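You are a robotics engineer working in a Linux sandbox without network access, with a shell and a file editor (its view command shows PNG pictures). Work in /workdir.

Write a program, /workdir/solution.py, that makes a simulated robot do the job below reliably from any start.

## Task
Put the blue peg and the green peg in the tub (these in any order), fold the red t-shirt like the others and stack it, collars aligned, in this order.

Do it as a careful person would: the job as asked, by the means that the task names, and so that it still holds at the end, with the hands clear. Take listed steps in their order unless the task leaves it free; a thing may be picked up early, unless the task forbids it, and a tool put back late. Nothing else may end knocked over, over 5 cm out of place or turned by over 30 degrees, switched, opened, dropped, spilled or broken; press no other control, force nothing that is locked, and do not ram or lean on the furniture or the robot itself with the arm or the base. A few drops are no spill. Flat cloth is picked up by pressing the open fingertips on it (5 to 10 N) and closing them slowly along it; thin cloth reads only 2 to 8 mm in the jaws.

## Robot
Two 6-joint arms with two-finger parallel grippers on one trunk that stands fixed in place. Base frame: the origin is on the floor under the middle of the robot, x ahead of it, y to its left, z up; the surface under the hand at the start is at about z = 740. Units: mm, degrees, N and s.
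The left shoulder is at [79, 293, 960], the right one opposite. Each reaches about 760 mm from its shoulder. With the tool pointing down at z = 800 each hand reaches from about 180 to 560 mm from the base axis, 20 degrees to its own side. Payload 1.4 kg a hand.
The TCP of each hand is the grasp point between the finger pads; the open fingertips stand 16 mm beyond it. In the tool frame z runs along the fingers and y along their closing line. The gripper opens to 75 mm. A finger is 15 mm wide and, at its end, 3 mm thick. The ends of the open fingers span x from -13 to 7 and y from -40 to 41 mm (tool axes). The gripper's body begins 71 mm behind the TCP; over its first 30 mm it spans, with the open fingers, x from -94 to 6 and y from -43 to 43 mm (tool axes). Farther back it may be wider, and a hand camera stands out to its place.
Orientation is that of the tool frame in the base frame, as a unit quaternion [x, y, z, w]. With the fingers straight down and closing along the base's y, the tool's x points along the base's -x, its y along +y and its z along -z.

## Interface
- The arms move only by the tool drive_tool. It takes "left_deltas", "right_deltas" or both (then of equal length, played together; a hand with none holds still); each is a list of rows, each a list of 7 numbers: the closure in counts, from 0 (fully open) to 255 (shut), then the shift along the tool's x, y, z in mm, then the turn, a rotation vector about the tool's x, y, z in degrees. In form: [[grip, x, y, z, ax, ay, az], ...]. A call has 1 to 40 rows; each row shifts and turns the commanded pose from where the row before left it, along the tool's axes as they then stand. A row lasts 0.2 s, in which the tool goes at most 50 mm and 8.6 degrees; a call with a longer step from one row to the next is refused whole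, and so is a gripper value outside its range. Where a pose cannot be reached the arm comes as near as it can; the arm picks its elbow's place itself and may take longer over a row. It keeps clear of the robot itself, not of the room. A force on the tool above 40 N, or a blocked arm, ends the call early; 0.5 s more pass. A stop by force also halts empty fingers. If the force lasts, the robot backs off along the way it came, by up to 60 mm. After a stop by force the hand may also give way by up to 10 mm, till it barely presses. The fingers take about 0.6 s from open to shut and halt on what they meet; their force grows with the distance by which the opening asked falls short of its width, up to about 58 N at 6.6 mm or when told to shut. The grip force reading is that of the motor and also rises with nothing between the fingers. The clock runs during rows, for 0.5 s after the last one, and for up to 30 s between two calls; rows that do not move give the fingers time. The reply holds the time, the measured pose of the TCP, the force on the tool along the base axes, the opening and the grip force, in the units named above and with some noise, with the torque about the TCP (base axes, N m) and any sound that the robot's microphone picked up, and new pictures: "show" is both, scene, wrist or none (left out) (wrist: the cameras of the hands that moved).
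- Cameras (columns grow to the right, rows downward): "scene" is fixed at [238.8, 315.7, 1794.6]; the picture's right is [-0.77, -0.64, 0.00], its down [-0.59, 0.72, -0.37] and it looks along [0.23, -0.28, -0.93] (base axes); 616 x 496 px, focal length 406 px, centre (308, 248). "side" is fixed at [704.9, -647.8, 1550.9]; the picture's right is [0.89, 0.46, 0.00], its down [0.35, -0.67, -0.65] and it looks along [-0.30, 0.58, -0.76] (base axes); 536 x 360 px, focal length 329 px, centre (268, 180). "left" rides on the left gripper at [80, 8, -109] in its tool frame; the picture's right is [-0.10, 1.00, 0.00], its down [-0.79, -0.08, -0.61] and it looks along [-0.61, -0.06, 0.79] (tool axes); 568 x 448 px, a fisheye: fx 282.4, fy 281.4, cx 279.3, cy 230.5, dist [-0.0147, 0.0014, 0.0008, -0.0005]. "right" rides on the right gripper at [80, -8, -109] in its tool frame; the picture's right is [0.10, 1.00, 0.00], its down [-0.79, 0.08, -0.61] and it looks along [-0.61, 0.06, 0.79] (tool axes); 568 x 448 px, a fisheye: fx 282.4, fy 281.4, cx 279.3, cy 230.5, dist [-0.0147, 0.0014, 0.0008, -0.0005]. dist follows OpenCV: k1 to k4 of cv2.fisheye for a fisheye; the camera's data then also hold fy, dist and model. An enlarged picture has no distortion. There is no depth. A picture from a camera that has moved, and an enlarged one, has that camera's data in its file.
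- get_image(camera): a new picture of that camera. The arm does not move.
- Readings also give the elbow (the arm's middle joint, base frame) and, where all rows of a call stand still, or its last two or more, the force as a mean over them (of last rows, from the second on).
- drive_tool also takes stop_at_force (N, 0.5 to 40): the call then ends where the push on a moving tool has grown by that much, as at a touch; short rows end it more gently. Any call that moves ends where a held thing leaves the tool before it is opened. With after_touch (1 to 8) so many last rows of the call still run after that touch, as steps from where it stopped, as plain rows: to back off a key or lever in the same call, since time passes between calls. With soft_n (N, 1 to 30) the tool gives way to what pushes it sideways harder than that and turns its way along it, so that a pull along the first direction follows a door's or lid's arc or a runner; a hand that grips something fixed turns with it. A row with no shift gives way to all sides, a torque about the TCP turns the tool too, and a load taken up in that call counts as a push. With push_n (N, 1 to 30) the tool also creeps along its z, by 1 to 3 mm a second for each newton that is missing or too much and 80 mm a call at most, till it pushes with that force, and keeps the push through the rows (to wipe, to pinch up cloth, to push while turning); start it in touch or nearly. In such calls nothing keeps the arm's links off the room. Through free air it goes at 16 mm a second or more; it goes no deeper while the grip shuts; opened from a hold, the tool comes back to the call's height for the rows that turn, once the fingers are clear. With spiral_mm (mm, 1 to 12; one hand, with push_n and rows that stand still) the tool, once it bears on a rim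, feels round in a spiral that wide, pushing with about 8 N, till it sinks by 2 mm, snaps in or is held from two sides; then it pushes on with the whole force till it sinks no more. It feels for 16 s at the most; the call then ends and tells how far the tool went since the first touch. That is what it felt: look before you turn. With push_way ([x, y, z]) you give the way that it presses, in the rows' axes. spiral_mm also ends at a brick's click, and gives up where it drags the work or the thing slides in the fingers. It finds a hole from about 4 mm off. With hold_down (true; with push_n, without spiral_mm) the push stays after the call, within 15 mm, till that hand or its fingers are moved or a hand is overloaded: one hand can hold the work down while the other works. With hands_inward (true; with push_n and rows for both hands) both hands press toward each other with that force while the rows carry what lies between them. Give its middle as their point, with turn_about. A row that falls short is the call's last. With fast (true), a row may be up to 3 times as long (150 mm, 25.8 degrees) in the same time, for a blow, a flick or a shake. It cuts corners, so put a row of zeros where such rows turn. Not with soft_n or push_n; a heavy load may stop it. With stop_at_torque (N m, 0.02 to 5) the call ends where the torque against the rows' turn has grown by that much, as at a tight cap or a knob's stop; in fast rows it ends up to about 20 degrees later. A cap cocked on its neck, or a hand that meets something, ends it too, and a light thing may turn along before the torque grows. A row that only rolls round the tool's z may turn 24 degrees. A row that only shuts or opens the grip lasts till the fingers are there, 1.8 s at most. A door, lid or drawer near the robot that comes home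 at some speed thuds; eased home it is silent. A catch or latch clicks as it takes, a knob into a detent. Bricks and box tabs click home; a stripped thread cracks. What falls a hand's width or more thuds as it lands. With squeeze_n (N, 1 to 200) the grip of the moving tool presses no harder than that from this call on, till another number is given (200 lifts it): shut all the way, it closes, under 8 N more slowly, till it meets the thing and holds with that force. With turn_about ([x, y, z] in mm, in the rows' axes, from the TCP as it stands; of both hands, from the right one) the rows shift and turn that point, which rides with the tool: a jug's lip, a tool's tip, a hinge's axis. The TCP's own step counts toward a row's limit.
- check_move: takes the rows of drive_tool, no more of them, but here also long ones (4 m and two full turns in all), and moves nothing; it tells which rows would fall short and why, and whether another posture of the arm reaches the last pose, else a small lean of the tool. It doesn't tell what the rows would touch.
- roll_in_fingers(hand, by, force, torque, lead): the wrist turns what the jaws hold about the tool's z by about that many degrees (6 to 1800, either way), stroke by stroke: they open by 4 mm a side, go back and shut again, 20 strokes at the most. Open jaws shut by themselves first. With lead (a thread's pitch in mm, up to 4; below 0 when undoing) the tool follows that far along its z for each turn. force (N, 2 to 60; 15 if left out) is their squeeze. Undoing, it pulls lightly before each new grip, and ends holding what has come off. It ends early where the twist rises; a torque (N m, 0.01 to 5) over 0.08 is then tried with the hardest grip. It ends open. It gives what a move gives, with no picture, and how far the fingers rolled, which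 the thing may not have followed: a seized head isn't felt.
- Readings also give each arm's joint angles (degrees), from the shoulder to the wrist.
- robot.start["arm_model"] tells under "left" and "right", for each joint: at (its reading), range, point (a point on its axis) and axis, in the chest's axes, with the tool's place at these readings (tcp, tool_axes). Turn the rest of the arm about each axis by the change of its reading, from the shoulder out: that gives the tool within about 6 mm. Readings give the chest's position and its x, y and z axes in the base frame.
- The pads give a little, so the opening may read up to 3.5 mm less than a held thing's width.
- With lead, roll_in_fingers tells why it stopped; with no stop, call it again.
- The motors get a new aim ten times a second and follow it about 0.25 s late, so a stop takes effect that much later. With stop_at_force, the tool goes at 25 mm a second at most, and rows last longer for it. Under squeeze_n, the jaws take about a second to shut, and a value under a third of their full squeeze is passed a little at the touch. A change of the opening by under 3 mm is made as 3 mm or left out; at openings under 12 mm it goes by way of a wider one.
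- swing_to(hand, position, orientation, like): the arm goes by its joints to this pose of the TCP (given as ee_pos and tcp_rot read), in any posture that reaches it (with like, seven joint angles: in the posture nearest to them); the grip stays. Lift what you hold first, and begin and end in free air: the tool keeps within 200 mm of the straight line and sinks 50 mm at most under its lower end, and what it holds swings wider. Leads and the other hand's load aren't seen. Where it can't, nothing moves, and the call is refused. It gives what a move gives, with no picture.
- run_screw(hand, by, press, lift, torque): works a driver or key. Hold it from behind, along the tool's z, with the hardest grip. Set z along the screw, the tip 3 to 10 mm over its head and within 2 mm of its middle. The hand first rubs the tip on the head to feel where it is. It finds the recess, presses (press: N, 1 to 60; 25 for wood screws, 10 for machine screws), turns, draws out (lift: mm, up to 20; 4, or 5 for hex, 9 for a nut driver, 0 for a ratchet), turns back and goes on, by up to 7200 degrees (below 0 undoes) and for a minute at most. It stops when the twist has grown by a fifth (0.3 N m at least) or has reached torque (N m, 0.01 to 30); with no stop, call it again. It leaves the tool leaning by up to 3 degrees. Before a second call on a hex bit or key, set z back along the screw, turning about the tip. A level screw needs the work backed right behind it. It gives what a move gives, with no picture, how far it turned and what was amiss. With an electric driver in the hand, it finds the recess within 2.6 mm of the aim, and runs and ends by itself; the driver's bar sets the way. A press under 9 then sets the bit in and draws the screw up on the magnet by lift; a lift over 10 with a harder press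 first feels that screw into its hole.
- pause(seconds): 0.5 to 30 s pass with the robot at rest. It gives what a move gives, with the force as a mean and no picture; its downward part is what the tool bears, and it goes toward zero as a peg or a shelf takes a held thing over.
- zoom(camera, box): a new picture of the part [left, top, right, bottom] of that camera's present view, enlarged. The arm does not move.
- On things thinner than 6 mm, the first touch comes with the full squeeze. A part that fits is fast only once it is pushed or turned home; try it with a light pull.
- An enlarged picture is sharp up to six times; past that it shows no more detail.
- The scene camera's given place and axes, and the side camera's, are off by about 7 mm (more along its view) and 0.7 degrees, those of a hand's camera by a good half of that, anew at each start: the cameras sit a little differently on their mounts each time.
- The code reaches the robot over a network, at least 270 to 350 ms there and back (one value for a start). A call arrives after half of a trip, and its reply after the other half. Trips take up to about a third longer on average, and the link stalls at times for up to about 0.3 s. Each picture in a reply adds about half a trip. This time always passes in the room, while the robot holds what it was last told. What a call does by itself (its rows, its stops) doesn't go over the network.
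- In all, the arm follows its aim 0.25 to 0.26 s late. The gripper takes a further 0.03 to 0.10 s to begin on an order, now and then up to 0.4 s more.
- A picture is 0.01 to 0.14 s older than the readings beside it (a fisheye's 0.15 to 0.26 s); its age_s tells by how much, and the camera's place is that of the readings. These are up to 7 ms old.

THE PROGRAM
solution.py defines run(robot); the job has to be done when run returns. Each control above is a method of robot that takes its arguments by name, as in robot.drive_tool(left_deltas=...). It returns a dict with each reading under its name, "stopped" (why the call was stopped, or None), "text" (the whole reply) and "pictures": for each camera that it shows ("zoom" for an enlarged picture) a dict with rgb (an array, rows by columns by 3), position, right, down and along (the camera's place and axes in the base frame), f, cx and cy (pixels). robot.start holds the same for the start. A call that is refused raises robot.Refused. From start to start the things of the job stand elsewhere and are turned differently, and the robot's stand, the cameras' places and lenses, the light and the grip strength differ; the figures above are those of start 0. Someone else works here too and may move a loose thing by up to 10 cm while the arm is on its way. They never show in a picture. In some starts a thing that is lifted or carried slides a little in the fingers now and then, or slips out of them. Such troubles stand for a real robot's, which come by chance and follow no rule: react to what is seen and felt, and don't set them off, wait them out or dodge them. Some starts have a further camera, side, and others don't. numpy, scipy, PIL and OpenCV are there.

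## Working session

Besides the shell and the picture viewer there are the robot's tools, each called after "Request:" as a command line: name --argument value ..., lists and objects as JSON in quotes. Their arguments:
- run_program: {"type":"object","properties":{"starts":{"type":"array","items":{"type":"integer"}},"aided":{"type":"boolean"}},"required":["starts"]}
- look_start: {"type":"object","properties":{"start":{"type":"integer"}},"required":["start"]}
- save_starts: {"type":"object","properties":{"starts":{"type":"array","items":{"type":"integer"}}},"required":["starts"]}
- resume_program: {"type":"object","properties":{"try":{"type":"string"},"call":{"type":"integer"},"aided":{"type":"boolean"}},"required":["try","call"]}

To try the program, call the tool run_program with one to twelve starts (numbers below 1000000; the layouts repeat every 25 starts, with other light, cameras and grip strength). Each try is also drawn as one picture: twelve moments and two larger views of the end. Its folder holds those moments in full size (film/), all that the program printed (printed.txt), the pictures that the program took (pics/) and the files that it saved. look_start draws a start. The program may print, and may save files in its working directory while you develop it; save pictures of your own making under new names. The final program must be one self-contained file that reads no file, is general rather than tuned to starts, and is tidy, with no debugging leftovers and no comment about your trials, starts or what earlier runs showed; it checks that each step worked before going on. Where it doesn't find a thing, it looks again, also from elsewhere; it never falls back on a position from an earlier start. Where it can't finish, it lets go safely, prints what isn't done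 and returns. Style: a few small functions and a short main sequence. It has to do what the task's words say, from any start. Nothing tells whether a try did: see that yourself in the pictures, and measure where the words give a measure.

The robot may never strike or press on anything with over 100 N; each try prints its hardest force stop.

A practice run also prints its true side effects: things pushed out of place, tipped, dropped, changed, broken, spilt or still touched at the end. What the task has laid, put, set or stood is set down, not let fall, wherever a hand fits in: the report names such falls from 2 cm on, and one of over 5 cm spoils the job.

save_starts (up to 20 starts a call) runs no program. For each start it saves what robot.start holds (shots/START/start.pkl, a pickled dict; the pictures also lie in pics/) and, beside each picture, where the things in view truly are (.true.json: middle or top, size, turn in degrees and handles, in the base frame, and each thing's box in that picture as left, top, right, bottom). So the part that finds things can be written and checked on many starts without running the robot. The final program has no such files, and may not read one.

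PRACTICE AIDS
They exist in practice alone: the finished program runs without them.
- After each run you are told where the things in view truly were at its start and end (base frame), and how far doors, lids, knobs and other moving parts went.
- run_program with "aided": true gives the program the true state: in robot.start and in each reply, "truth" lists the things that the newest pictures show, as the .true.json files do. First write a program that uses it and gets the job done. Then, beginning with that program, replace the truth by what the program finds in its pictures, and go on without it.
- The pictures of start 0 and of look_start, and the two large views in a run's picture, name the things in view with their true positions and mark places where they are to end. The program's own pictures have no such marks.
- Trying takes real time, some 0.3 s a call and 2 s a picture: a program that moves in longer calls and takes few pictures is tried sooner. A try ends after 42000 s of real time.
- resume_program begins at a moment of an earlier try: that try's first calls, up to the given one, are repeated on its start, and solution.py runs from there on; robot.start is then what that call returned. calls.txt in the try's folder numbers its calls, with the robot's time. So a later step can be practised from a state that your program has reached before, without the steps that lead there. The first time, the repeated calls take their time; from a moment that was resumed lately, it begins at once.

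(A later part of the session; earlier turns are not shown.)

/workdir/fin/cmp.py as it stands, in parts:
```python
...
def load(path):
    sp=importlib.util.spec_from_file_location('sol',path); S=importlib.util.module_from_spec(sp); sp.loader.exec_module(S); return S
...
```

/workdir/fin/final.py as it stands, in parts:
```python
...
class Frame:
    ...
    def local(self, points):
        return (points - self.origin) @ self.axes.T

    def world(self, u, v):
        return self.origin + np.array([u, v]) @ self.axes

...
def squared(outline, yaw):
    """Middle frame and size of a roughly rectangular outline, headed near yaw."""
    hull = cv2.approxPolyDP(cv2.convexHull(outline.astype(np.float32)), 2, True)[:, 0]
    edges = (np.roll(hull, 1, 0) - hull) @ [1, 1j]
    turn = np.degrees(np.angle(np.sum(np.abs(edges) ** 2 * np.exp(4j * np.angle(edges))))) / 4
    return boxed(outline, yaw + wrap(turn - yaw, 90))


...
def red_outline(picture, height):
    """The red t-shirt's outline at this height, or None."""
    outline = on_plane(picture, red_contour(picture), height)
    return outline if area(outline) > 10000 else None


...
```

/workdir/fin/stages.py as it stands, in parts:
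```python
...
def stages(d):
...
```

```bash
cd /workdir/fin; python3 stages.py 028; python3 stages.py 027 | tail -16; python3 stages.py 028 >/dev/null; ls ../dev ../shots; cat ../dev/dbg.py | head -80
```

```text
13 strip [189. 190. 190. 189. 182. 178. 174. 171.] packet [182. 185. 181. 181. 186. 194.] [236. 198.] pile [190. 194. 199. 197. 192. 189.] [228. 199.]
14 strip [190. 190. 188. 186. 179. 175. 162. 145.] packet [191. 189. 187. 186. 188. 188.] [237. 192.] pile [210. 214. 207. 197. 195. 195.] [239. 214.]
15 strip [182. 180. 178. 176. 173. 174. 171. 155.] packet [182. 180. 181. 186. 185. 181.] [245. 188.] pile [201. 204. 203. 201. 188. 179.] [224. 207.]
16 strip [193. 191. 189. 185. 175. 172. 162. 150.] packet [184. 186. 184. 184. 180. 181.] [231. 186.] pile [195. 207. 206. 204. 196. 185.] [239. 208.]
17 strip [183. 183. 181. 176. 170. 168. 158. 145.] packet [180. 182. 176. 174. 180. 185.] [238. 186.] pile [190. 196. 193. 186. 183. 183.] [239. 197.]
18 strip [185. 187. 190. 187. 178. 173. 162. 139.] packet [185. 176. 176. 175. 178. 179.] [231. 187.] pile [190. 188. 184. 181. 173. 170.] [225. 195.]
19 strip [178. 181. 183. 183. 181. 179. 178. 171.] packet [184. 183. 184. 189. 191. 191.] [220. 201.] pile [198. 203. 203. 197. 191. 189.] [225. 204.]
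20 strip [185. 189. 186. 184. 177. 173. 166. 155.] packet [173. 173. 169. 171. 179. 173.] [233. 180.] pile [186. 189. 187. 189. 184. 180.] [229. 191.]
21 strip [193. 190. 186. 178. 172. 169. 160. 144.] packet [194. 192. 183. 185. 181. 178.] [239. 194.] pile [211. 211. 203. 193. 183. 174.] [227. 212.]
22 strip [180. 184. 188. 183. 179. 180. 177. 170.] packet [179. 189. 198. 202. 201. 195.] [233. 203.] pile [188. 217. 222. 220. 207. 194.] [229. 228.]
23 strip [188. 188. 185. 182. 171. 171. 162. 140.] packet [195. 193. 186. 184. 179. 176.] [240. 195.] pile [205. 206. 206. 202. 184. 170.] [228. 208.]
24 strip [187. 186. 183. 179. 166. 161. 150. 124.] packet [184. 186. 180. 201. 181. 175.] [238. 212.] pile [200. 201. 192. 187. 174. 175.] [225. 204.]
mean [186. 187. 186. 182. 175. 173. 165. 151. 184. 184. 182. 185. 184. 183. 197. 202. 200. 196. 188. 182.]
sd [ 5.  4.  3.  4.  5.  5.  8. 14.  6.  6.  7.  9.  6.  7.  8.  9. 10. 10.  9.  8.]
225 strip [188. 185. 182. 180. 177. 176. 169. 152.] packet [190. 188. 189. 189. 186. 183.] [241. 191.] pile [185. 186. 184. 184. 189. 185.] [240. 195.]
226 strip [186. 186. 182. 179. 174. 170. 164. 151.] packet [187. 188. 182. 180. 182. 181.] [235. 188.] pile [208. 208. 207. 204. 195. 187.] [230. 210.]
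227 strip [183. 183. 181. 180. 180. 180. 179. 176.] packet [183. 180. 187. 191. 196. 198.] [238. 199.] pile [199. 201. 204. 200. 195. 196.] [236. 207.]
228 strip [179. 178. 180. 180. 175. 174. 171. 164.] packet [175. 177. 181. 187. 193. 194.] [225. 196.] pile [195. 200. 198. 193. 193. 192.] [218. 200.]
229 strip [195. 193. 189. 184. 176. 172. 158. 133.] packet [203. 216. 210. 199. 182. 169.] [229. 216.] pile [202. 201. 199. 204. 198. 185.] [234. 208.]
230 strip [181. 183. 185. 183. 177. 171. 154. 137.] packet [187. 186. 185. 189. 188. 183.] [237. 193.] pile [195. 194. 186. 184. 188. 193.] [219. 197.]
231 strip [186. 186. 184. 181. 175. 171. 161. 153.] packet [180. 182. 182. 185. 183. 180.] [242. 185.] pile [183. 187. 189. 183. 175. 166.] [230. 190.]
232 strip [184. 185. 185. 185. 183. 181. 178. 172.] packet [181. 181. 179. 181. 188. 192.] [238. 195.] pile [197. 199. 198. 191. 192. 191.] [231. 203.]
233 strip [177. 177. 177. 176. 172. 169. 172. 166.] packet [188. 186. 182. 189. 194. 197.] [237. 200.] pile [196. 208. 214. 204. 197. 200.] [223. 216.]
234 strip [193. 191. 187. 178. 174. 174. 167. 157.] packet [185. 184. 184. 184. 187. 186.] [239. 193.] pile [203. 212. 209. 203. 192. 179.] [230. 216.]
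235 strip [183. 184. 183. 181. 176. 173. 162. 141.] packet [182. 180. 178. 181. 183. 183.] [229. 185.] pile [187. 186. 183. 179. 181. 175.] [225. 187.]
236 strip [181. 183. 183. 183. 175. 168. 165. 151.] packet [185. 183. 175. 175. 183. 182.] [245. 187.] pile [170. 174. 174. 171. 182. 184.] [229. 191.]
mean [185. 184. 183. 181. 176. 173. 167. 154. 186. 186. 185. 186. 187. 186. 193. 196. 195. 192. 190. 186.]
sd [ 5.  4.  3.  3.  3.  4.  7. 13.  7. 10.  8.  6.  5.  8. 10. 11. 12. 11.  7.  9.]
../dev:
a1.py
a2.py
a3.py
a3.txt
a4.py
a5.py
a6.py
a7.py
a8.py
a9.py
b1.py
b2.py
b3.py
b4.py
b5.py
b6.py
b7.py
build027.py
build_019.py
c1.py
cloth.py
cloth_v1.py
cloth_v2.py
cloth_v3.py
cloth_v4.py
cloth_v5.py
cloth_v6.py
core.py
core_v1.py
core_v2.py
core_v3.py
core_v4.py
dbg.py
e1.py
e10.py
e11.py
e12.py
e13.py
e14.py
e15.py
e16.py
e17.py
e18.py
e19.py
e2.py
e20.py
e21.py
e3.py
e4.py
e5.py
e6.py
e7.py
e8.py
e9.py
f1.py
f2.py
f3.py
f4.py
kin.py
lib.py
mk.sh
mock.py
p1.py
pegs.py
pegs_v1.py
pegs_v2.py
pegs_v5.py
pegs_v6.py
r1.py
r2.py
r3.py
r4.py
r5.py
r6.py
r7.py
rep.sh
s2.sh
sheet.py
st.py
sum.sh
t1.py
tp.py
view.py

../shots:
0
1
10
11
12
2
3
4
5
6
7
8
9

# ---- development helpers
import os,time,pickle,sys
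np.set_printoptions(precision=1,suppress=True,linewidth=200)
T0=time.time()
def say(*a):
    with open('log.txt','a') as f: print(f'[{time.time()-T0:5.0f}]',*a,file=f)
_move=Rig.move
def _logged(self,routes,step=35.0,**o):
    f=sys._getframe(1)
    while f.f_code.co_name in ('together','peek'): f=f.f_back
    tag=f.f_code.co_name
    try: return _move(self,routes,step,**o)
    finally:
        r=self.reply
        odd=[l for l in r['text'].split('\n') if not l.startswith(('time_s','left_','right_','chest','left joints','right joints'))]
        if odd: say('TEXT',odd)
        for arm in routes:
            tip,fr=arm.pose()
            if hasattr(arm,'aim'):
              with open('lag.txt','a') as f: print(arm.name[0],round(tip[2]),arm.goal['press'],*np.degrees(np.r_[arm.q,np.radians(arm.lead),arm.aim-arm.q]).round(2),*(arm.reading[0]-arm.chain(arm.q)[0]).round(1),tag,file=f)
            say(f"{r['time_s']:6.1f}",tag,arm.name[0],'goal',arm.goal['tip'],'off',tip-arm.goal['tip'],'rot',np.degrees(turn_between(arm.goal['frame'],fr)),'F',np.array(r[arm.name+'_wrist_force']),'w',arm.width,r['stopped'] or '')
Rig.move=_logged
SIDECAM={}
def side_view(rig,c,rad,name=None):
    if 'p' not in SIDECAM:
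        try: SIDECAM['p']=rig.robot.start['pictures'].get('side') or rig.robot.get_image(camera='side')['pictures']['side']
        except Exception: SIDECAM['p']=rig.scene
    p=SIDECAM['p'];px=project(p,np.array([at(np.array(c[:2])+rad*along(a),z) for a in range(0,360,30) for z in (740,740+rad/2)]))
    size=np.array(p['rgb'].shape[1::-1]);box=np.r_[np.clip(px.min(0),0,size-20),np.clip(px.max(0),20,size)]
    return rig.robot.zoom(camera='scene' if p is rig.scene else 'side',box=[int(b) for b in box])['pictures']['zoom']
def ortho(p,z,c,rad,name,s=1.0):
    xs=np.arange(c[0]+rad,c[0]-rad,-s);ys=np.arange(c[1]+rad,c[1]-rad,-s)
    X=np.stack([*np.meshgrid(xs,ys,indexing='ij'),np.full((len(xs),len(ys)),z)],-1);uv=project(p,X).astype(np.float32)
    im=cv2.remap(np.ascontiguousarray(p['rgb'][:,:,::-1]),uv[...,0],uv[...,1],cv2.INTER_LINEAR)
    for x in range(0,1000,50):
        for y in range(-1000,1000,50): cv2.circle(im,(int((ys[0]-y)/s),int((xs[0]-x)/s)),1,(255,255,0) if x%100 or y%100 else (0,255,255),-1)
    cv2.imwrite(name+'.png',im)
COUNT=[0]
def say_picture(rig,p,c,rad,z):
    rad=min(rad,290) if rad>250 else 170; name='o%02d'%COUNT[0] if rad>250 else ('final' if z>780 else 'packet'); COUNT[0]+=1
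    ortho(p,z,c,rad,name,rad/300); dump(rig,name)
def dump(rig,name,**extra):
    st=dict(scene_error=rig.scene_error.tolist(),arms={n:(a.joint_error.tolist(),a.camera_error.tolist(),a.command[0].tolist(),a.command[1].tolist(),float(a.goal['gap'])) for n,a in rig.arms.items()},parked=[a.name for a in rig.parked],t=rig.reply['time_s'],**extra)
    with open('state_'+name+'.txt','w') as f: f.write(repr(st))
def restore(rig,st):
    rig.scene_error=np.array(st['scene_error'])
    for n,a in rig.arms.items():
        j,t,p,R,g=st['arms'][n];a.joint_error=np.array(j);a.camera_error=np.array(t);a.restart((np.array(p),np.array(R)),g)
    rig.parked={rig.arms[n] for n in st['parked']};rig.reply=rig.robot.start

TRUE={}
def truth(rig,tag):
    r=rig.robot.get_image(camera='scene'); TRUE.update({t['name']:t for t in r.get('truth') or []})
    if tag=='start' or 'red t-shirt' not in TRUE: return
    t=TRUE['red t-shirt']; y=TRUE.get('folded yellow t-shirt'); c=np.array(t.get('own_corners',t['corners'])); nk=np.array(t['neck']); m=np.array(t['centre'])
    f=Frame(y['centre'][:2],wrap(y['yaw']+90,180)) if tag=='final' and y else Frame(m[:2],0); z=782 if tag=='final' else 740
    I=lambda p:' '.join('(%d %d %d)'%(*f.local(q[:2]),q[2]-z) for q in np.atleast_2d(p))
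    say('TRUTH',tag,'top',t['top_z']-z,'mid',I(m),'neck',I(nk),'hem',I(c[:2]),'slv',I(c[2:]),{k:v for k,v in t.items() if k not in('name','centre','corners','own_corners','neck','top_z','box','lies_open')} or '')
def start_no(): return int(os.getcwd().split('start')[-1].split('_')[0])

def run(robot):
    import traceback
    try: experiment(robot)
    except Exception: say('FAILED',traceback.format_exc()[-700:])
DEBUG=False
```

View /workdir/m1.png

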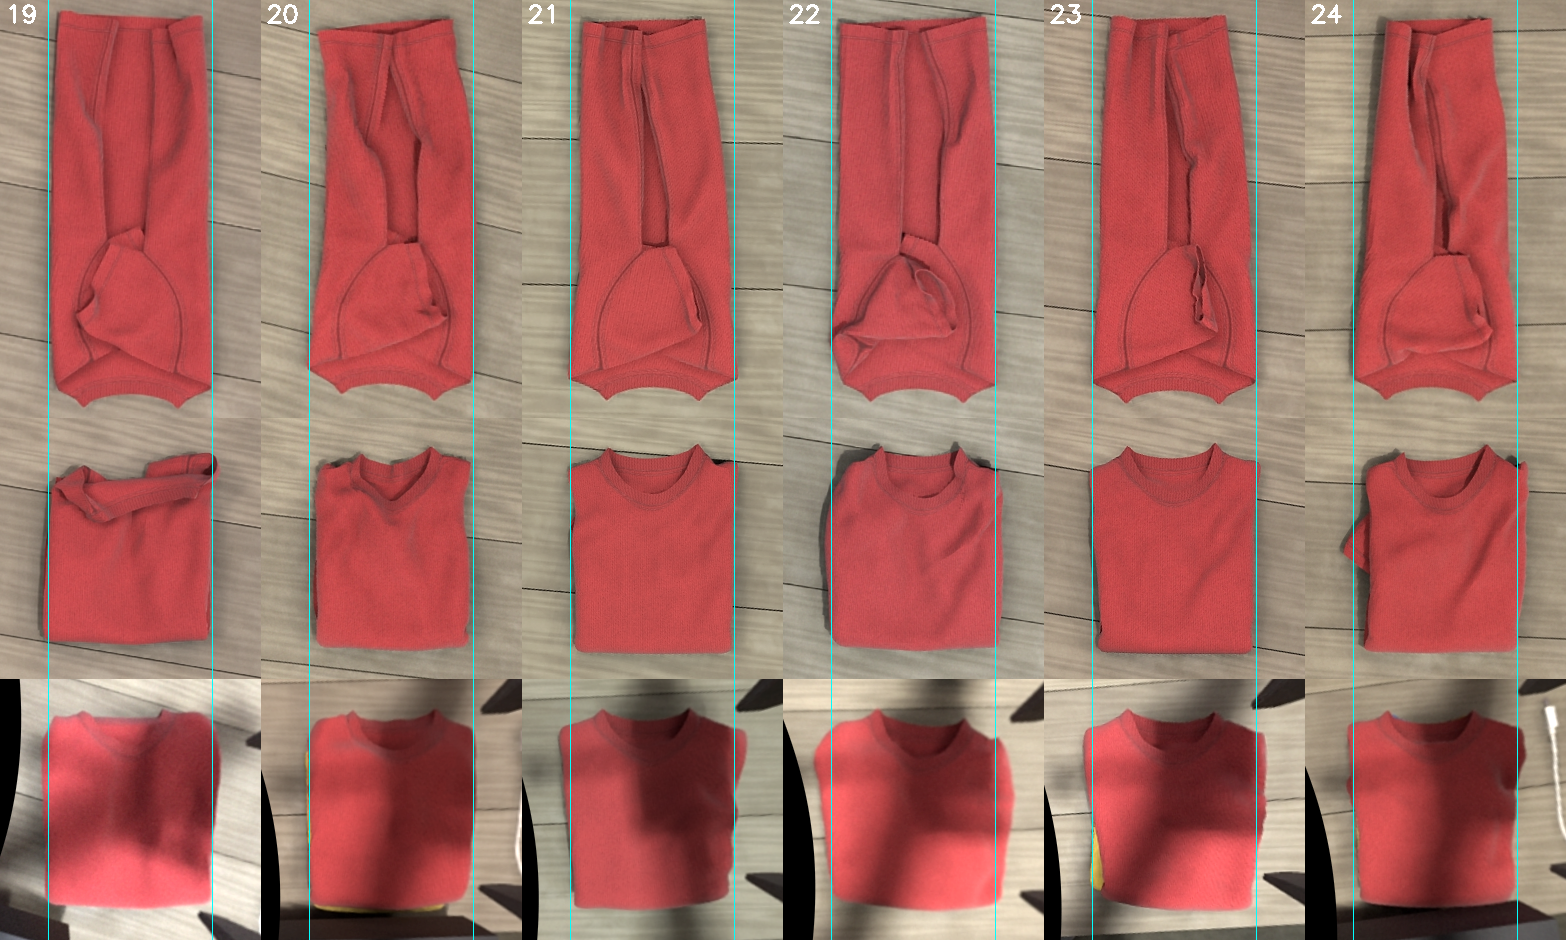

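```bash
cd /workdir/fin; cat seq.py; python3 seq.py 028 22 14 19 24; cat flips.py
```

```text
import sys,glob,numpy as np,cv2
from stages import *
rows=[]
for n in sys.argv[2:]:
    d=f'/workdir/runs/{sys.argv[1]}_start{n}'; ims=[]
    zs=[pic(f) for f in sorted(glob.glob(d+'/pics/*_zoom.png'))]
    strip,pk=stages(d); f=S.squared(S.red_outline(strip,748),0)[0]
    k=[i for i,p in enumerate(zs) if p['rgb'].shape==strip['rgb'].shape and (p['rgb']==strip['rgb']).all()][0]
    for p in zs[k-3:k+2]+[pk]:
        ims.append(view(p,f,748,rad=205,s=1.55,ru=255))
    r=np.hstack(ims); cv2.putText(r,n,(5,22),0,.8,(255,255,255),2); rows.append(r)
cv2.imwrite('/workdir/m0.png',np.vstack(rows))
import glob,numpy as np,cv2,re
from stages import *
ims=[]
for d in sorted(glob.glob('/workdir/runs/02[5-8]_start*')):
    zs=[pic(f) for f in sorted(glob.glob(d+'/pics/*_zoom.png'))[-12:]]; last=None
    for p in zs:
        o=S.red_outline(p,754)
        if o is None: continue
        box,size=S.squared(o,0)
        if size.max()>290 or box.origin[1]<-150 or size.prod()<30000: continue
        edge=S.red_contour(p)
        if edge.min()<2 or (np.array(p['rgb'].shape[1::-1])-edge.max(0)).min()<3: continue
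        u,v=box.local(o).T; crease=np.percentile(u[(u<0)&(abs(v)<60)],30); u=u-crease
        tips=[u[(s*v>25)&(s*v<70)].max() for s in (1,-1)]; mid=u[(abs(v)<12)&(u>100)].mean(); sh=[u[(s*v>72)].max() for s in (1,-1)]
        if last is not None and abs(last-min(tips))<4: continue
        last=min(tips); ims.append((min(tips),d[14:].replace('_start',' '),u.max(),mid,sh,view(p,box,754,rad=140,s=1.45)))
ims.sort(key=lambda t:t[0]); out=[]
for t in ims[:32]:
    im=t[-1]; cv2.putText(im,'%s %d %d %d'%(t[1],t[0],t[2],t[3]),(2,14),0,.45,(255,255,255),1); out.append(im)
cv2.imwrite('/workdir/m0.png',np.vstack([np.hstack(out[i:i+8]) for i in range(0,32,8)])); print(len(ims),[int(t[0]) for t in ims])
```

View /workdir/m0.png

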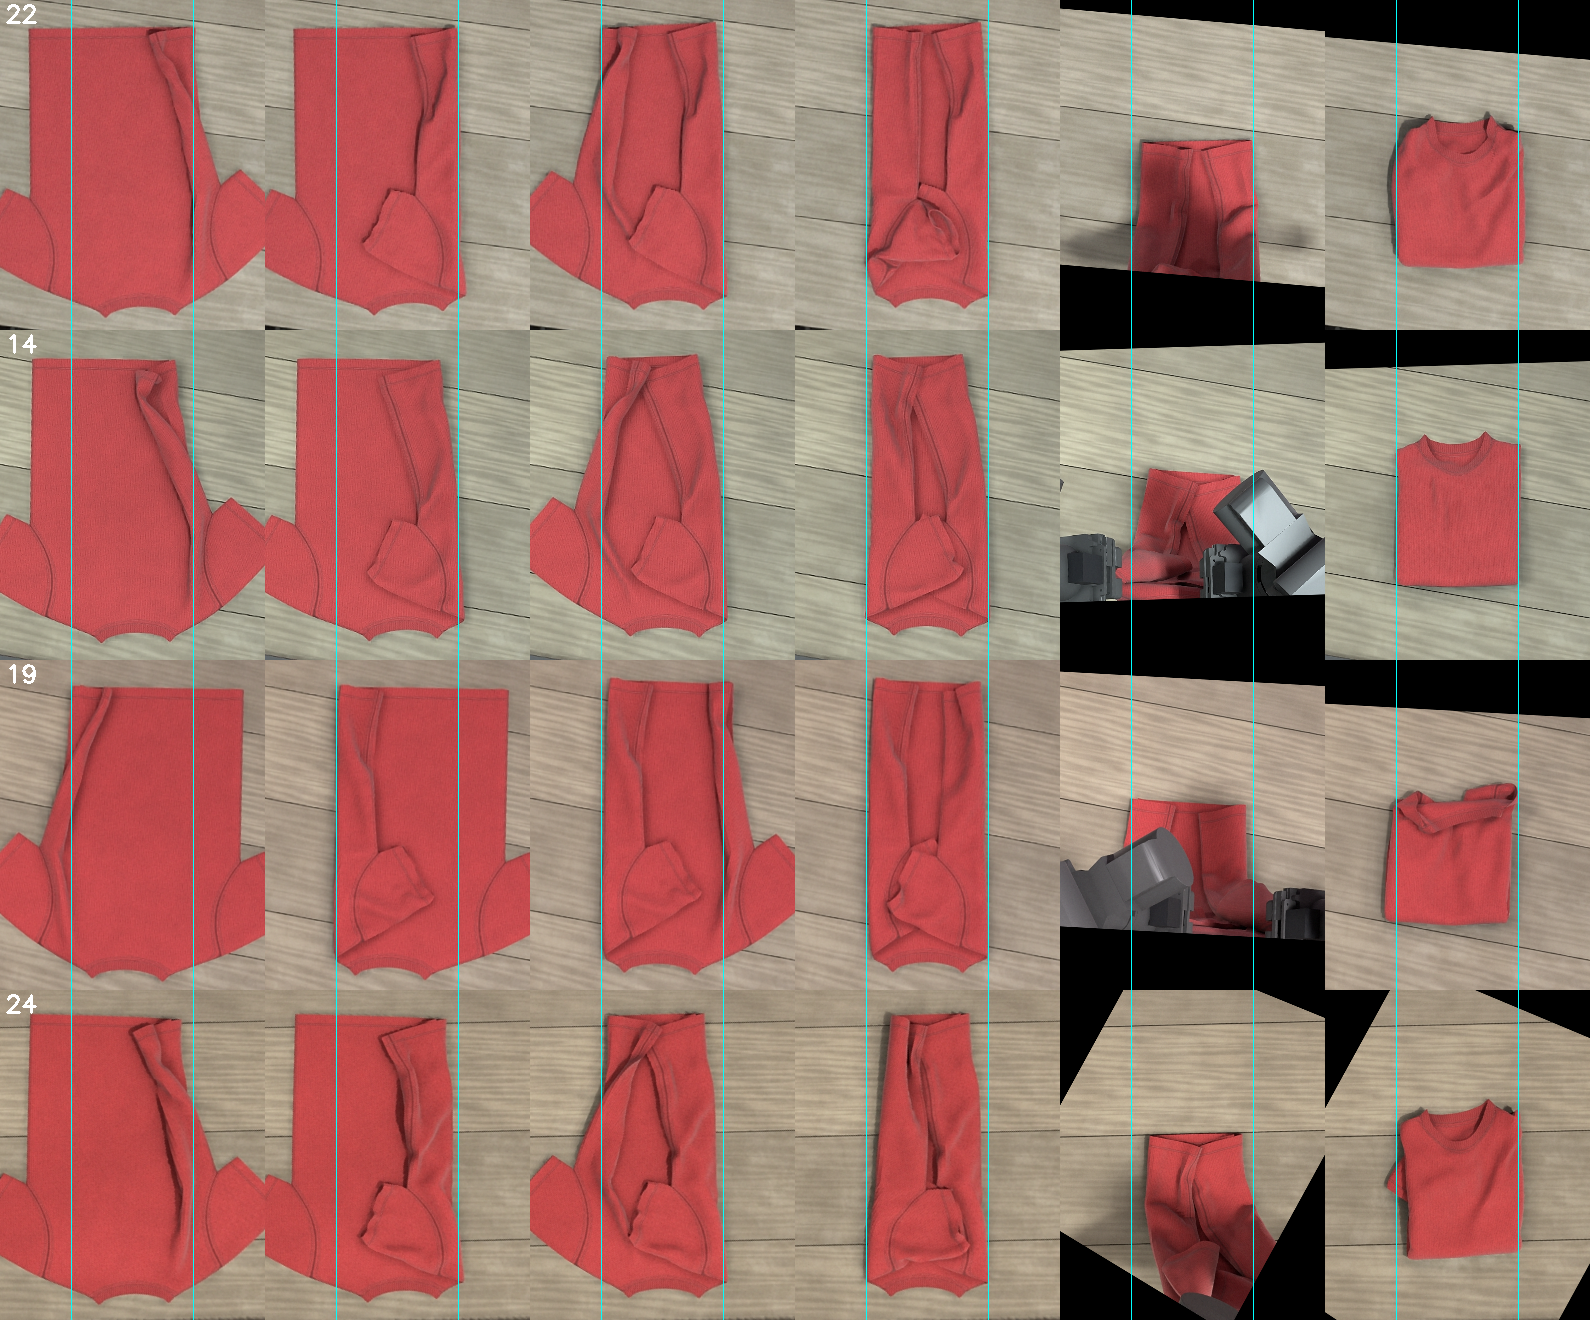

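```bash
cd /workdir/runs; for r in 025 026 027; do for d in ${r}_start*; do [ -f $d/log.txt ] && grep -h "TRUTH final" $d/log.txt | sed "s/^\[ *[0-9]*\] TRUTH final/$d/" | cut -c1-170; done; done; cat ../fin/cmp.py | head -70
```

```text
025_start175 top 80.0 mid (-12 -9 18) neck (6 3 48) hem (69 30 16) (69 -17 13) slv (19 53 18) (32 71 1) 
025_start175 top 66.0 mid (-9 -11 15) neck (20 -10 38) hem (68 28 15) (72 -21 9) slv (22 50 15) (32 72 1) 
025_start176 top 40.0 mid (-12 1 13) neck (104 1 1) hem (66 42 10) (51 -19 7) slv (47 -53 10) (19 -22 21) 
025_start176 top 36.0 mid (-12 2 12) neck (106 0 1) hem (66 42 10) (51 -19 8) slv (47 -53 10) (20 -21 19) 
025_start177 top 41.0 mid (-15 0 14) neck (108 4 1) hem (58 22 10) (50 -89 11) slv (46 15 8) (-35 33 10) 
025_start177 top 36.0 mid (-14 1 11) neck (108 5 1) hem (59 23 9) (49 -92 7) slv (46 16 7) (-34 36 10) 
025_start178 top 38.0 mid (-9 1 12) neck (103 -5 1) hem (73 35 7) (68 -42 8) slv (52 -44 10) (33 66 10) 
025_start178 top 34.0 mid (-9 1 11) neck (102 -6 1) hem (73 34 7) (68 -42 8) slv (52 -44 10) (35 65 9) 
025_start179 top 39.0 mid (-7 -2 14) neck (114 -11 0) hem (57 0 11) (52 -17 12) slv (28 39 21) (50 64 7) 
025_start179 top 32.0 mid (-6 -2 12) neck (117 -13 1) hem (58 0 8) (54 -20 8) slv (31 39 20) (52 64 6) 
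025_start180 top 39.0 mid (-10 -5 15) neck (102 -6 1) hem (73 0 16) (44 4 8) slv (16 -107 -16) (21 70 0) 
025_start180 top 34.0 mid (-8 -4 13) neck (106 -9 1) hem (75 0 14) (45 3 7) slv (19 -105 -21) (22 67 0) 
025_start181 top 49.0 mid (-24 6 18) neck (74 35 1) hem (37 34 8) (22 -7 7) slv (17 57 29) (-9 92 19) 
025_start181 top 42.0 mid (-23 7 14) neck (77 35 1) hem (38 34 9) (22 -7 7) slv (18 56 22) (-8 94 13) 
025_start182 top 42.0 mid (-7 1 15) neck (107 13 1) hem (76 34 12) (68 -61 3) slv (52 15 7) (6 32 12) 
025_start182 top 33.0 mid (-6 0 13) neck (107 14 1) hem (75 33 12) (70 -65 3) slv (51 15 4) (5 33 11) 
025_start183 top 41.0 mid (-5 0 14) neck (116 -2 -1) hem (57 9 6) (56 -9 9) slv (30 15 7) (36 74 10) 
025_start183 top 34.0 mid (-4 -1 12) neck (117 -4 -2) hem (57 9 6) (56 -9 8) slv (32 16 5) (36 75 9) 
025_start184 top 39.0 mid (-31 6 14) neck (71 -23 1) hem (59 26 12) (38 -22 17) slv (5 32 31) (20 89 9) 
025_start184 top 35.0 mid (-30 6 12) neck (72 -26 1) hem (59 24 11) (42 -23 11) slv (6 32 28) (20 89 8) 
025_start185 top 36.0 mid (-8 -2 13) neck (102 2 1) hem (69 16 14) (67 -17 7) slv (59 12 12) (30 70 9) 
025_start185 top 29.0 mid (-7 -2 11) neck (103 1 1) hem (69 17 13) (69 -18 7) slv (60 12 12) (30 68 9) 
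025_start187 top 40.0 mid (-9 8 13) neck (101 -2 1) hem (70 70 3) (75 -40 9) slv (25 -94 7) (43 83 12) 
025_start187 top 31.0 mid (-8 8 11) neck (102 -5 1) hem (72 68 3) (77 -40 7) slv (23 -95 1) (46 82 11) 
026_start200 top 37.0 mid (-4 -8 15) neck (104 -24 1) hem (56 3 15) (44 -20 8) slv (47 -22 10) (65 51 11) 
026_start200 top 31.0 mid (-3 -8 12) neck (105 -25 1) hem (56 2 15) (44 -20 8) slv (47 -22 10) (66 50 11) 
026_start201 top 40.0 mid (-9 0 15) neck (110 2 1) hem (54 20 10) (65 -33 15) slv (-4 -11 19) (32 77 21) 
026_start201 top 39.0 mid (-7 -1 12) neck (114 2 1) hem (54 20 11) (66 -32 15) slv (2 -16 13) (31 77 18) 
026_start202 top 55.0 mid (-8 -2 16) neck (6 -1 27) hem (52 8 8) (51 -25 7) slv (36 23 18) (68 10 7) 
026_start202 top 47.0 mid (-7 -2 13) neck (9 -5 22) hem (52 8 7) (51 -25 7) slv (37 22 17) (68 10 7) 
026_start203 top 41.0 mid (-5 -7 15) neck (100 -10 1) hem (66 28 8) (60 -34 9) slv (30 -67 8) (53 -33 23) 
026_start203 top 37.0 mid (-5 -8 12) neck (101 -11 1) hem (68 29 8) (61 -35 9) slv (32 -71 9) (55 -34 21) 
026_start204 top 14.0 mid (143 364 -28) neck (175 296 -5) hem (268 396 -15) (270 348 -26) slv (175 420 -32) (-56 384 -40) 
026_start205 top 44.0 mid (-8 -1 15) neck (103 3 1) hem (65 38 11) (38 14 11) slv (34 20 11) (39 82 5) 
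026_start205 top 37.0 mid (-6 -1 13) neck (108 0 1) hem (66 38 11) (40 14 9) slv (35 17 10) (41 82 4) 
026_start206 top 40.0 mid (-13 -2 14) neck (95 1 1) hem (78 39 8) (67 -42 4) slv (18 8 12) (1 42 12) 
026_start206 top 30.0 mid (-12 -2 11) neck (97 0 1) hem (79 39 7) (68 -42 4) slv (20 8 11) (1 42 11) 
026_start207 top 46.0 mid (-10 -3 13) neck (111 -17 1) hem (53 38 9) (53 -52 7) slv (41 -3 5) (48 22 5) 
026_start207 top 32.0 mid (-9 -4 10) neck (112 -18 1) hem (53 38 9) (54 -52 7) slv (40 -3 5) (48 22 5) 
026_start208 top 15.0 mid (166 350 -28) neck (205 280 -4) hem (289 379 -26) (293 358 -25) slv (171 371 -19) (-25 383 -41) 
026_start209 top 45.0 mid (-7 -8 15) neck (106 -8 1) hem (64 7 10) (58 -43 9) slv (57 3 10) (30 2 6) 
026_start209 top 35.0 mid (-7 -9 12) neck (107 -8 1) hem (64 7 9) (58 -44 7) slv (58 2 9) (30 4 6) 
026_start210 top 41.0 mid (-6 2 14) neck (109 9 1) hem (66 29 6) (54 -45 6) slv (57 15 5) (58 59 11) 
026_start210 top 33.0 mid (-5 1 12) neck (111 7 1) hem (67 28 6) (57 -47 6) slv (58 14 6) (60 58 12) 
026_start212 top 38.0 mid (-10 -5 13) neck (104 -23 1) hem (42 34 9) (18 -18 11) slv (49 10 6) (32 -14 14) 
026_start212 top 34.0 mid (-10 -7 11) neck (106 -26 1) hem (43 34 8) (17 -19 8) slv (50 8 6) (36 -18 11) 
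027_start225 top 44.0 mid (-13 -12 14) neck (100 -6 1) hem (33 -5 16) (44 -26 7) slv (53 8 8) (27 75 4) 
027_start225 top 32.0 mid (-13 -13 12) neck (102 -6 1) hem (33 -5 9) (46 -27 8) slv (55 8 7) (29 76 2) 
027_start226 top 43.0 mid (-5 -7 13) neck (107 -11 1) hem (64 19 8) (57 -22 5) slv (51 24 10) (35 -44 13) 
027_start226 top 33.0 mid (-3 -8 11) neck (109 -12 1) hem (65 19 8) (59 -23 5) slv (51 22 10) (40 -46 14) 
027_start227 top 39.0 mid (-5 -1 14) neck (117 3 -3) hem (64 29 13) (66 -53 9) slv (49 22 24) (40 87 12) 
027_start227 top 31.0 mid (-5 -1 11) neck (116 3 -3) hem (63 29 13) (67 -53 9) slv (49 23 21) (42 87 11) 
027_start228 top 39.0 mid (-5 -5 14) neck (107 -11 1) hem (68 26 13) (60 -41 8) slv (36 -67 9) (41 62 12) 
027_start228 top 32.0 mid (-5 -5 12) neck (107 -11 1) hem (68 27 13) (61 -41 8) slv (36 -67 9) (41 64 11) 
027_start229 top 41.0 mid (-1 -6 15) neck (105 -7 1) hem (73 3 9) (56 -4 7) slv (62 14 10) (79 55 18) 
027_start229 top 40.0 mid (0 -7 12) neck (105 -6 1) hem (73 3 9) (56 -4 7) slv (62 13 10) (81 55 14) 
027_start230 top 41.0 mid (-16 0 15) neck (92 -4 1) hem (57 13 5) (45 0 8) slv (47 2 10) (37 80 8) 
027_start230 top 39.0 mid (-14 0 13) neck (93 -4 1) hem (58 13 5) (46 0 9) slv (48 2 12) (38 80 9) 
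027_start231 top 40.0 mid (-14 4 15) neck (101 13 1) hem (31 35 8) (45 6 10) slv (-11 33 30) (40 66 9) 
027_start231 top 36.0 mid (-14 3 13) neck (103 13 1) hem (31 35 8) (45 6 10) slv (-7 32 29) (42 66 7) 
027_start232 top 43.0 mid (-9 0 14) neck (108 5 5) hem (60 22 12) (57 -45 7) slv (59 15 8) (56 68 13) 
027_start232 top 33.0 mid (-8 0 12) neck (108 4 7) hem (60 22 12) (57 -45 7) slv (60 15 7) (57 67 13) 
027_start233 top 41.0 mid (-2 9 14) neck (114 -26 1) hem (38 45 8) (44 -31 9) slv (52 35 15) (53 14 0) 
027_start233 top 34.0 mid (-2 8 12) neck (114 -26 1) hem (38 44 8) (47 -33 8) slv (53 34 15) (54 14 0) 
027_start234 top 45.0 mid (-12 0 15) neck (93 7 1) hem (55 24 10) (44 -45 3) slv (62 -4 2) (43 61 17) 
027_start234 top 31.0 mid (-10 0 11) neck (93 5 1) hem (58 24 10) (47 -48 4) slv (64 -6 2) (46 59 16) 
027_start235 top 39.0 mid (-9 -3 14) neck (104 -1 1) hem (65 16 14) (51 -14 8) slv (40 17 26) (19 83 5) 
027_start235 top 31.0 mid (-7 -3 12) neck (106 -4 1) hem (65 17 14) (52 -14 8) slv (41 14 21) (21 85 4) 
027_start236 top 44.0 mid (-7 -14 14) neck (112 -18 1) hem (61 9 9) (41 -19 8) slv (33 17 28) (39 -18 10) 
027_start236 top 36.0 mid (-5 -16 12) neck (114 -21 1) hem (61 9 9) (42 -20 8) slv (35 15 27) (40 -19 10) 
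import sys,os,json,importlib.util,traceback,io,contextlib
sys.path.insert(0,'/workdir/dev')
import numpy as np, mock
from mock import Mock,YEL,PILES
def load(path):
    sp=importlib.util.spec_from_file_location('sol',path); S=importlib.util.module_from_spec(sp); sp.loader.exec_module(S); return S
def trial(path,n,shirt,pile):
    S=load(path); S.FRICTION_LAG*=0; S.LAG_PER_REACH*=0; S.STEADY_SAG*=0; S.STIFFNESS*=1e6
    m=Mock(S,n,S.Frame(shirt[:2],shirt[2]),S.Frame(pile[:2],pile[2])); log=[]; old=hasattr(S,'P')
    if old:
        S.say=S.truth=S.say_picture=S.dump=S.side_view=lambda *a,**k:None; S.Rig.move=S._move
        S.P.update(brush=30,across=85,side=-4,ahead=6+float(os.environ.get('EXTRA',0)))
    def after(name,fn):
        f=getattr(S,name)
        def g(*a,**k): r=f(*a,**k); fn(*a); return r
        setattr(S,name,g)
    def hem(rig,sh,side,*a): m.stage[side]=1; m.shirt.origin[0]+=6
    def slv(rig,sh,side,*a): m.stage[side]=2
    after('fold_hem',hem); after('fold_sleeve',slv)
    td=S.Rig.touch_down
    def touch(rig,stage):
        who=[f.name for f in traceback.extract_stack()]
        if 'slide_into_reach' in who: m.shirt.origin[0]=S.COLLAR_X+abs(m.shirt.yaw)-np.clip(abs(m.shirt.world(445,0)[1])-55,0,45)/3
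        if 'fold_collar' in who: m.poly=m.shirt.origin+np.array([(50,90),(262,85),(262,-85),(50,-90)])@m.shirt.axes
        return td(rig,stage)
    S.Rig.touch_down=touch
    def col(*a): m.poly=m.shirt.world(170,0)+YEL@m.shirt.axes*1.03; m.z=754
    def stk(*a): m.poly=m.pile.origin+YEL@m.pile.axes*1.03; m.z=794
    after('fold_collar',col); after('stack' if old else 'place_on_pile',stk)
    d=m.drive_tool
    def drive(**k):
        r=d(**k); who=[f.name for f in traceback.extract_stack() if f.filename==path][-4:]
        log.append((who,{a:(len(v) if 'deltas' in a else v) for a,v in k.items()},np.r_[r['left_ee_pos'],r['right_ee_pos'],100*r['left_tcp_rot']*np.sign(r['left_tcp_rot'][1]),100*r['right_tcp_rot']*np.sign(r['right_tcp_rot'][1]),r['left_grip_width'],r['right_grip_width']],
             {a:np.array(v) for a,v in k.items() if 'deltas' in a})); return r
    m.drive_tool=drive
    rig=S.Rig(m)
    try: S.stack_shirt(rig,S.fold_shirt(rig))
    except Exception: print('FAILED',traceback.format_exc()[-600:])
    return log,m.warn
if __name__=='__main__':
    os.chdir('/tmp')
    for n in map(int,sys.argv[1:] or range(13)):
        T={t['name']:t for t in json.load(open(f'/workdir/shots/{n}/pics/000_scene.true.json'))['things']}['red t-shirt']
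        nk=np.array(T['neck'][:2]); h=np.array(T['own_corners'])[:2,:2].mean(0); yaw=np.degrees(np.arctan2(*(h-nk)[::-1]))
        sh=(nk[0]-12,nk[1],yaw); pile=PILES[n]
        if 'MIRROR' in os.environ:
            b,w=trial('/workdir/fin/final.py',n,(sh[0],-sh[1],-sh[2]),(pile[0],-pile[1],-pile[2])); print(n,len(b),w); continue
        a,_=trial('/workdir/dev/build027.py',n,sh,pile); b,w=trial('/workdir/fin/final.py',n,sh,pile)
        print('==',n,len(a),len(b),w)
        for x,y in zip(a,b):
            rows=max(np.abs(x[3][k]-y[3][k]).max() for k in x[3]) if x[1]==y[1] else -1
            if x[1]!=y[1] or np.abs(x[2]-y[2]).max()>2.5 or rows>2.5: print('  ',x[0][:2],y[0][:2],x[1],y[1],np.abs(x[2]-y[2]).max().round(1),round(rows,1))
```

```bash
cd /workdir/fin; cat > halves.py <<'E'
import sys,glob,numpy as np,cv2
from stages import *
def halves(o,collar_low):
    f,size=S.squared(o,0); u,v=f.local(o).T; u=u-u.min() if collar_low else u.max()-u
    tips=[]
    for s in (1,-1):
        k=(s*v>22)&(s*v<78)&(u<60); tips.append(v[k][u[k].argmin()])
    c=np.mean(tips); k=(u>40)&(u<100)
    return np.array([(v[k]-c).max(),(c-v[k]).max()])
T=[]
for r in sys.argv[1:]:
  for d in sorted(glob.glob(f'/workdir/runs/{r}_start*'),key=lambda d:int(d.split('start')[-1])):
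    try:
        strip,pk=stages(d); p=pic(sorted(glob.glob(d+'/pics/*_right.png'))[-1])
        so=S.red_outline(strip,748); f=S.squared(so,0)[0]; first=-1 if f.world(225,0)[1]>0 else 1
        h=np.array([halves(so,True),halves(S.red_outline(pk,756),False),halves(S.red_outline(p,797),False)])[:,::first]
    except Exception as e: print(d,e); continue
    print(d[14:],first,round(f.world(225,0)[1]),*h); T.append(h)
print('median first/second',*np.median(T,0)); print('sd',*np.std(T,0))
E
python3 halves.py 027 028
```

```text
027_start225 1 -15 [89. 97.] [ 85. 105.] [90. 95.]
027_start226 1 -14 [92. 94.] [94. 93.] [106. 102.]
027_start227 -1 26 [88. 95.] [100.  90.] [112.  92.]
027_start228 -1 5 [87. 95.] [92. 95.] [ 99. 100.]
027_start229 -1 101 [96. 96.] [102. 114.] [ 98. 107.]
027_start230 -1 108 [97. 90.] [95. 96.] [95. 98.]
027_start231 -1 22 [95. 93.] [92. 93.] [ 87. 101.]
027_start232 -1 67 [95. 93.] [93. 90.] [112.  89.]
027_start233 -1 3 [91. 89.] [95. 94.] [102. 112.]
027_start234 1 -13 [93. 98.] [94. 98.] [101. 114.]
027_start235 -1 3 [94. 90.] [93. 89.] [90. 95.]
027_start236 -1 25 [101.  86.] [94. 90.] [89. 90.]
028_start13 -1 8 [101.  94.] [92. 93.] [102.  95.]
028_start14 -1 177 [97. 93.] [100.  92.] [114.  98.]
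028_start15 1 -27 [97. 84.] [95. 91.] [108.  98.]
028_start16 1 -22 [96. 96.] [99. 88.] [105. 101.]
028_start17 -1 49 [90. 93.] [95. 88.] [97. 98.]
028_start18 -1 79 [98. 94.] [86. 95.] [ 80. 113.]
028_start19 1 -28 [93. 91.] [105.  83.] [ 92. 110.]
028_start20 -1 143 [100.  91.] [81. 94.] [92. 98.]
028_start21 -1 134 [95. 96.] [96. 96.] [114.  96.]
028_start22 -1 59 [ 90. 100.] [ 94. 108.] [105. 122.]
028_start23 -1 7 [97. 92.] [99. 95.] [107.  99.]
028_start24 -1 90 [96. 90.] [ 96. 106.] [107.  95.]
median first/second [95. 93.] [94. 94.] [102.  98.]
sd [4. 4.] [5. 7.] [9. 8.]
```

```bash
cd /workdir; python3 - <<'E'
import json
for t in json.load(open('shots/3/pics/000_scene.true.json'))['things']:
    if 'shirt' in t['name']: print({k:v for k,v in t.items() if k!='box'})
E
grep -n "def experiment" -A28 dev/build027.py | head -60; cat dev/r7.py | head -40
```

```text
{'name': 'red t-shirt', 'centre': [440.0, -22.0, 742.0], 'corners': [[661.0, 158.0, 742.0], [309.0, 222.0, 743.0], [341.0, -281.0, 743.0], [681.0, -174.0, 742.0]], 'top_z': 748.0, 'own_corners': [[661.0, 158.0, 742.0], [681.0, -174.0, 742.0], [341.0, -281.0, 743.0], [309.0, 222.0, 743.0]], 'lies_open': 1.0, 'neck': [238.0, -35.0, 742.0]}
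{'name': 'folded yellow t-shirt', 'centre': [355.0, -392.0, 771.0], 'size': [189.0, 229.0, 21.0], 'yaw': -70.0, 'tilt': 0, 'foot_top_z': [761.0, 782.0]}
{'name': 'folded blue t-shirt', 'centre': [368.0, -393.0, 750.0], 'size': [189.0, 229.0, 21.0], 'yaw': -73.0, 'tilt': 0, 'foot_top_z': [738.0, 762.0]}
1348:def experiment(robot):
1349-    rig=Rig(robot); P.update(VARIANTS[start_no()%25]); say(VARIANTS[start_no()%25])
1350-    say('fit',calibrate(rig)); dump(rig,'cal'); truth(rig,'start')
1351-    try:
1352-        stow_peg(rig,'blue',TUB_FLOOR); stow_peg(rig,'green',TUB_FLOOR+12)
1353-    except Trouble as t: say('PEGFAIL',t)
1354-    try: fold_and_stack(rig)
1355-    finally: truth(rig,'final')
import mock,json,numpy as np,cv2,glob,re
S=mock.load_solution()
W={'hem':[],'slv':[]}
for d in glob.glob('/workdir/runs/02[3456]_*'):
    L=[l[8:] for l in open(d+'/log.txt')]; k=0
    for a,b in zip(L,L[1:]):
        if 'pinch_edges' in a and 'turn_over' in b: W['hem' if k%2==0 else 'slv'].append((float(a.split(' w ')[1].split()[0]),float(b.split(' w ')[1].split()[0]))); k+=1
for k,v in W.items(): v=np.array(v); print(k,len(v),np.sort(v[:,0])[:14],'after',np.sort(v[:,1])[:5])
ims=[]
for d in ('026_start201','025_start176','023_start130','026_start206'):
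    f=sorted(glob.glob(f'/workdir/runs/{d}/pics/*_right.png'))[-1]; im=cv2.imread(f); p=dict(rgb=im[:,:,::-1].copy())
    cv2.polylines(im,[S.red_contour(p).astype(np.int32)],True,(0,255,0),1)
    cv2.polylines(im,[S.contours(S.redness(p)*(p['rgb'][...,0]>45)>0.3)[0].astype(np.int32)],True,(255,255,0),1); ims.append(im[60:,60:-60])
cv2.imwrite('/workdir/m0.png',np.hstack(ims))
```

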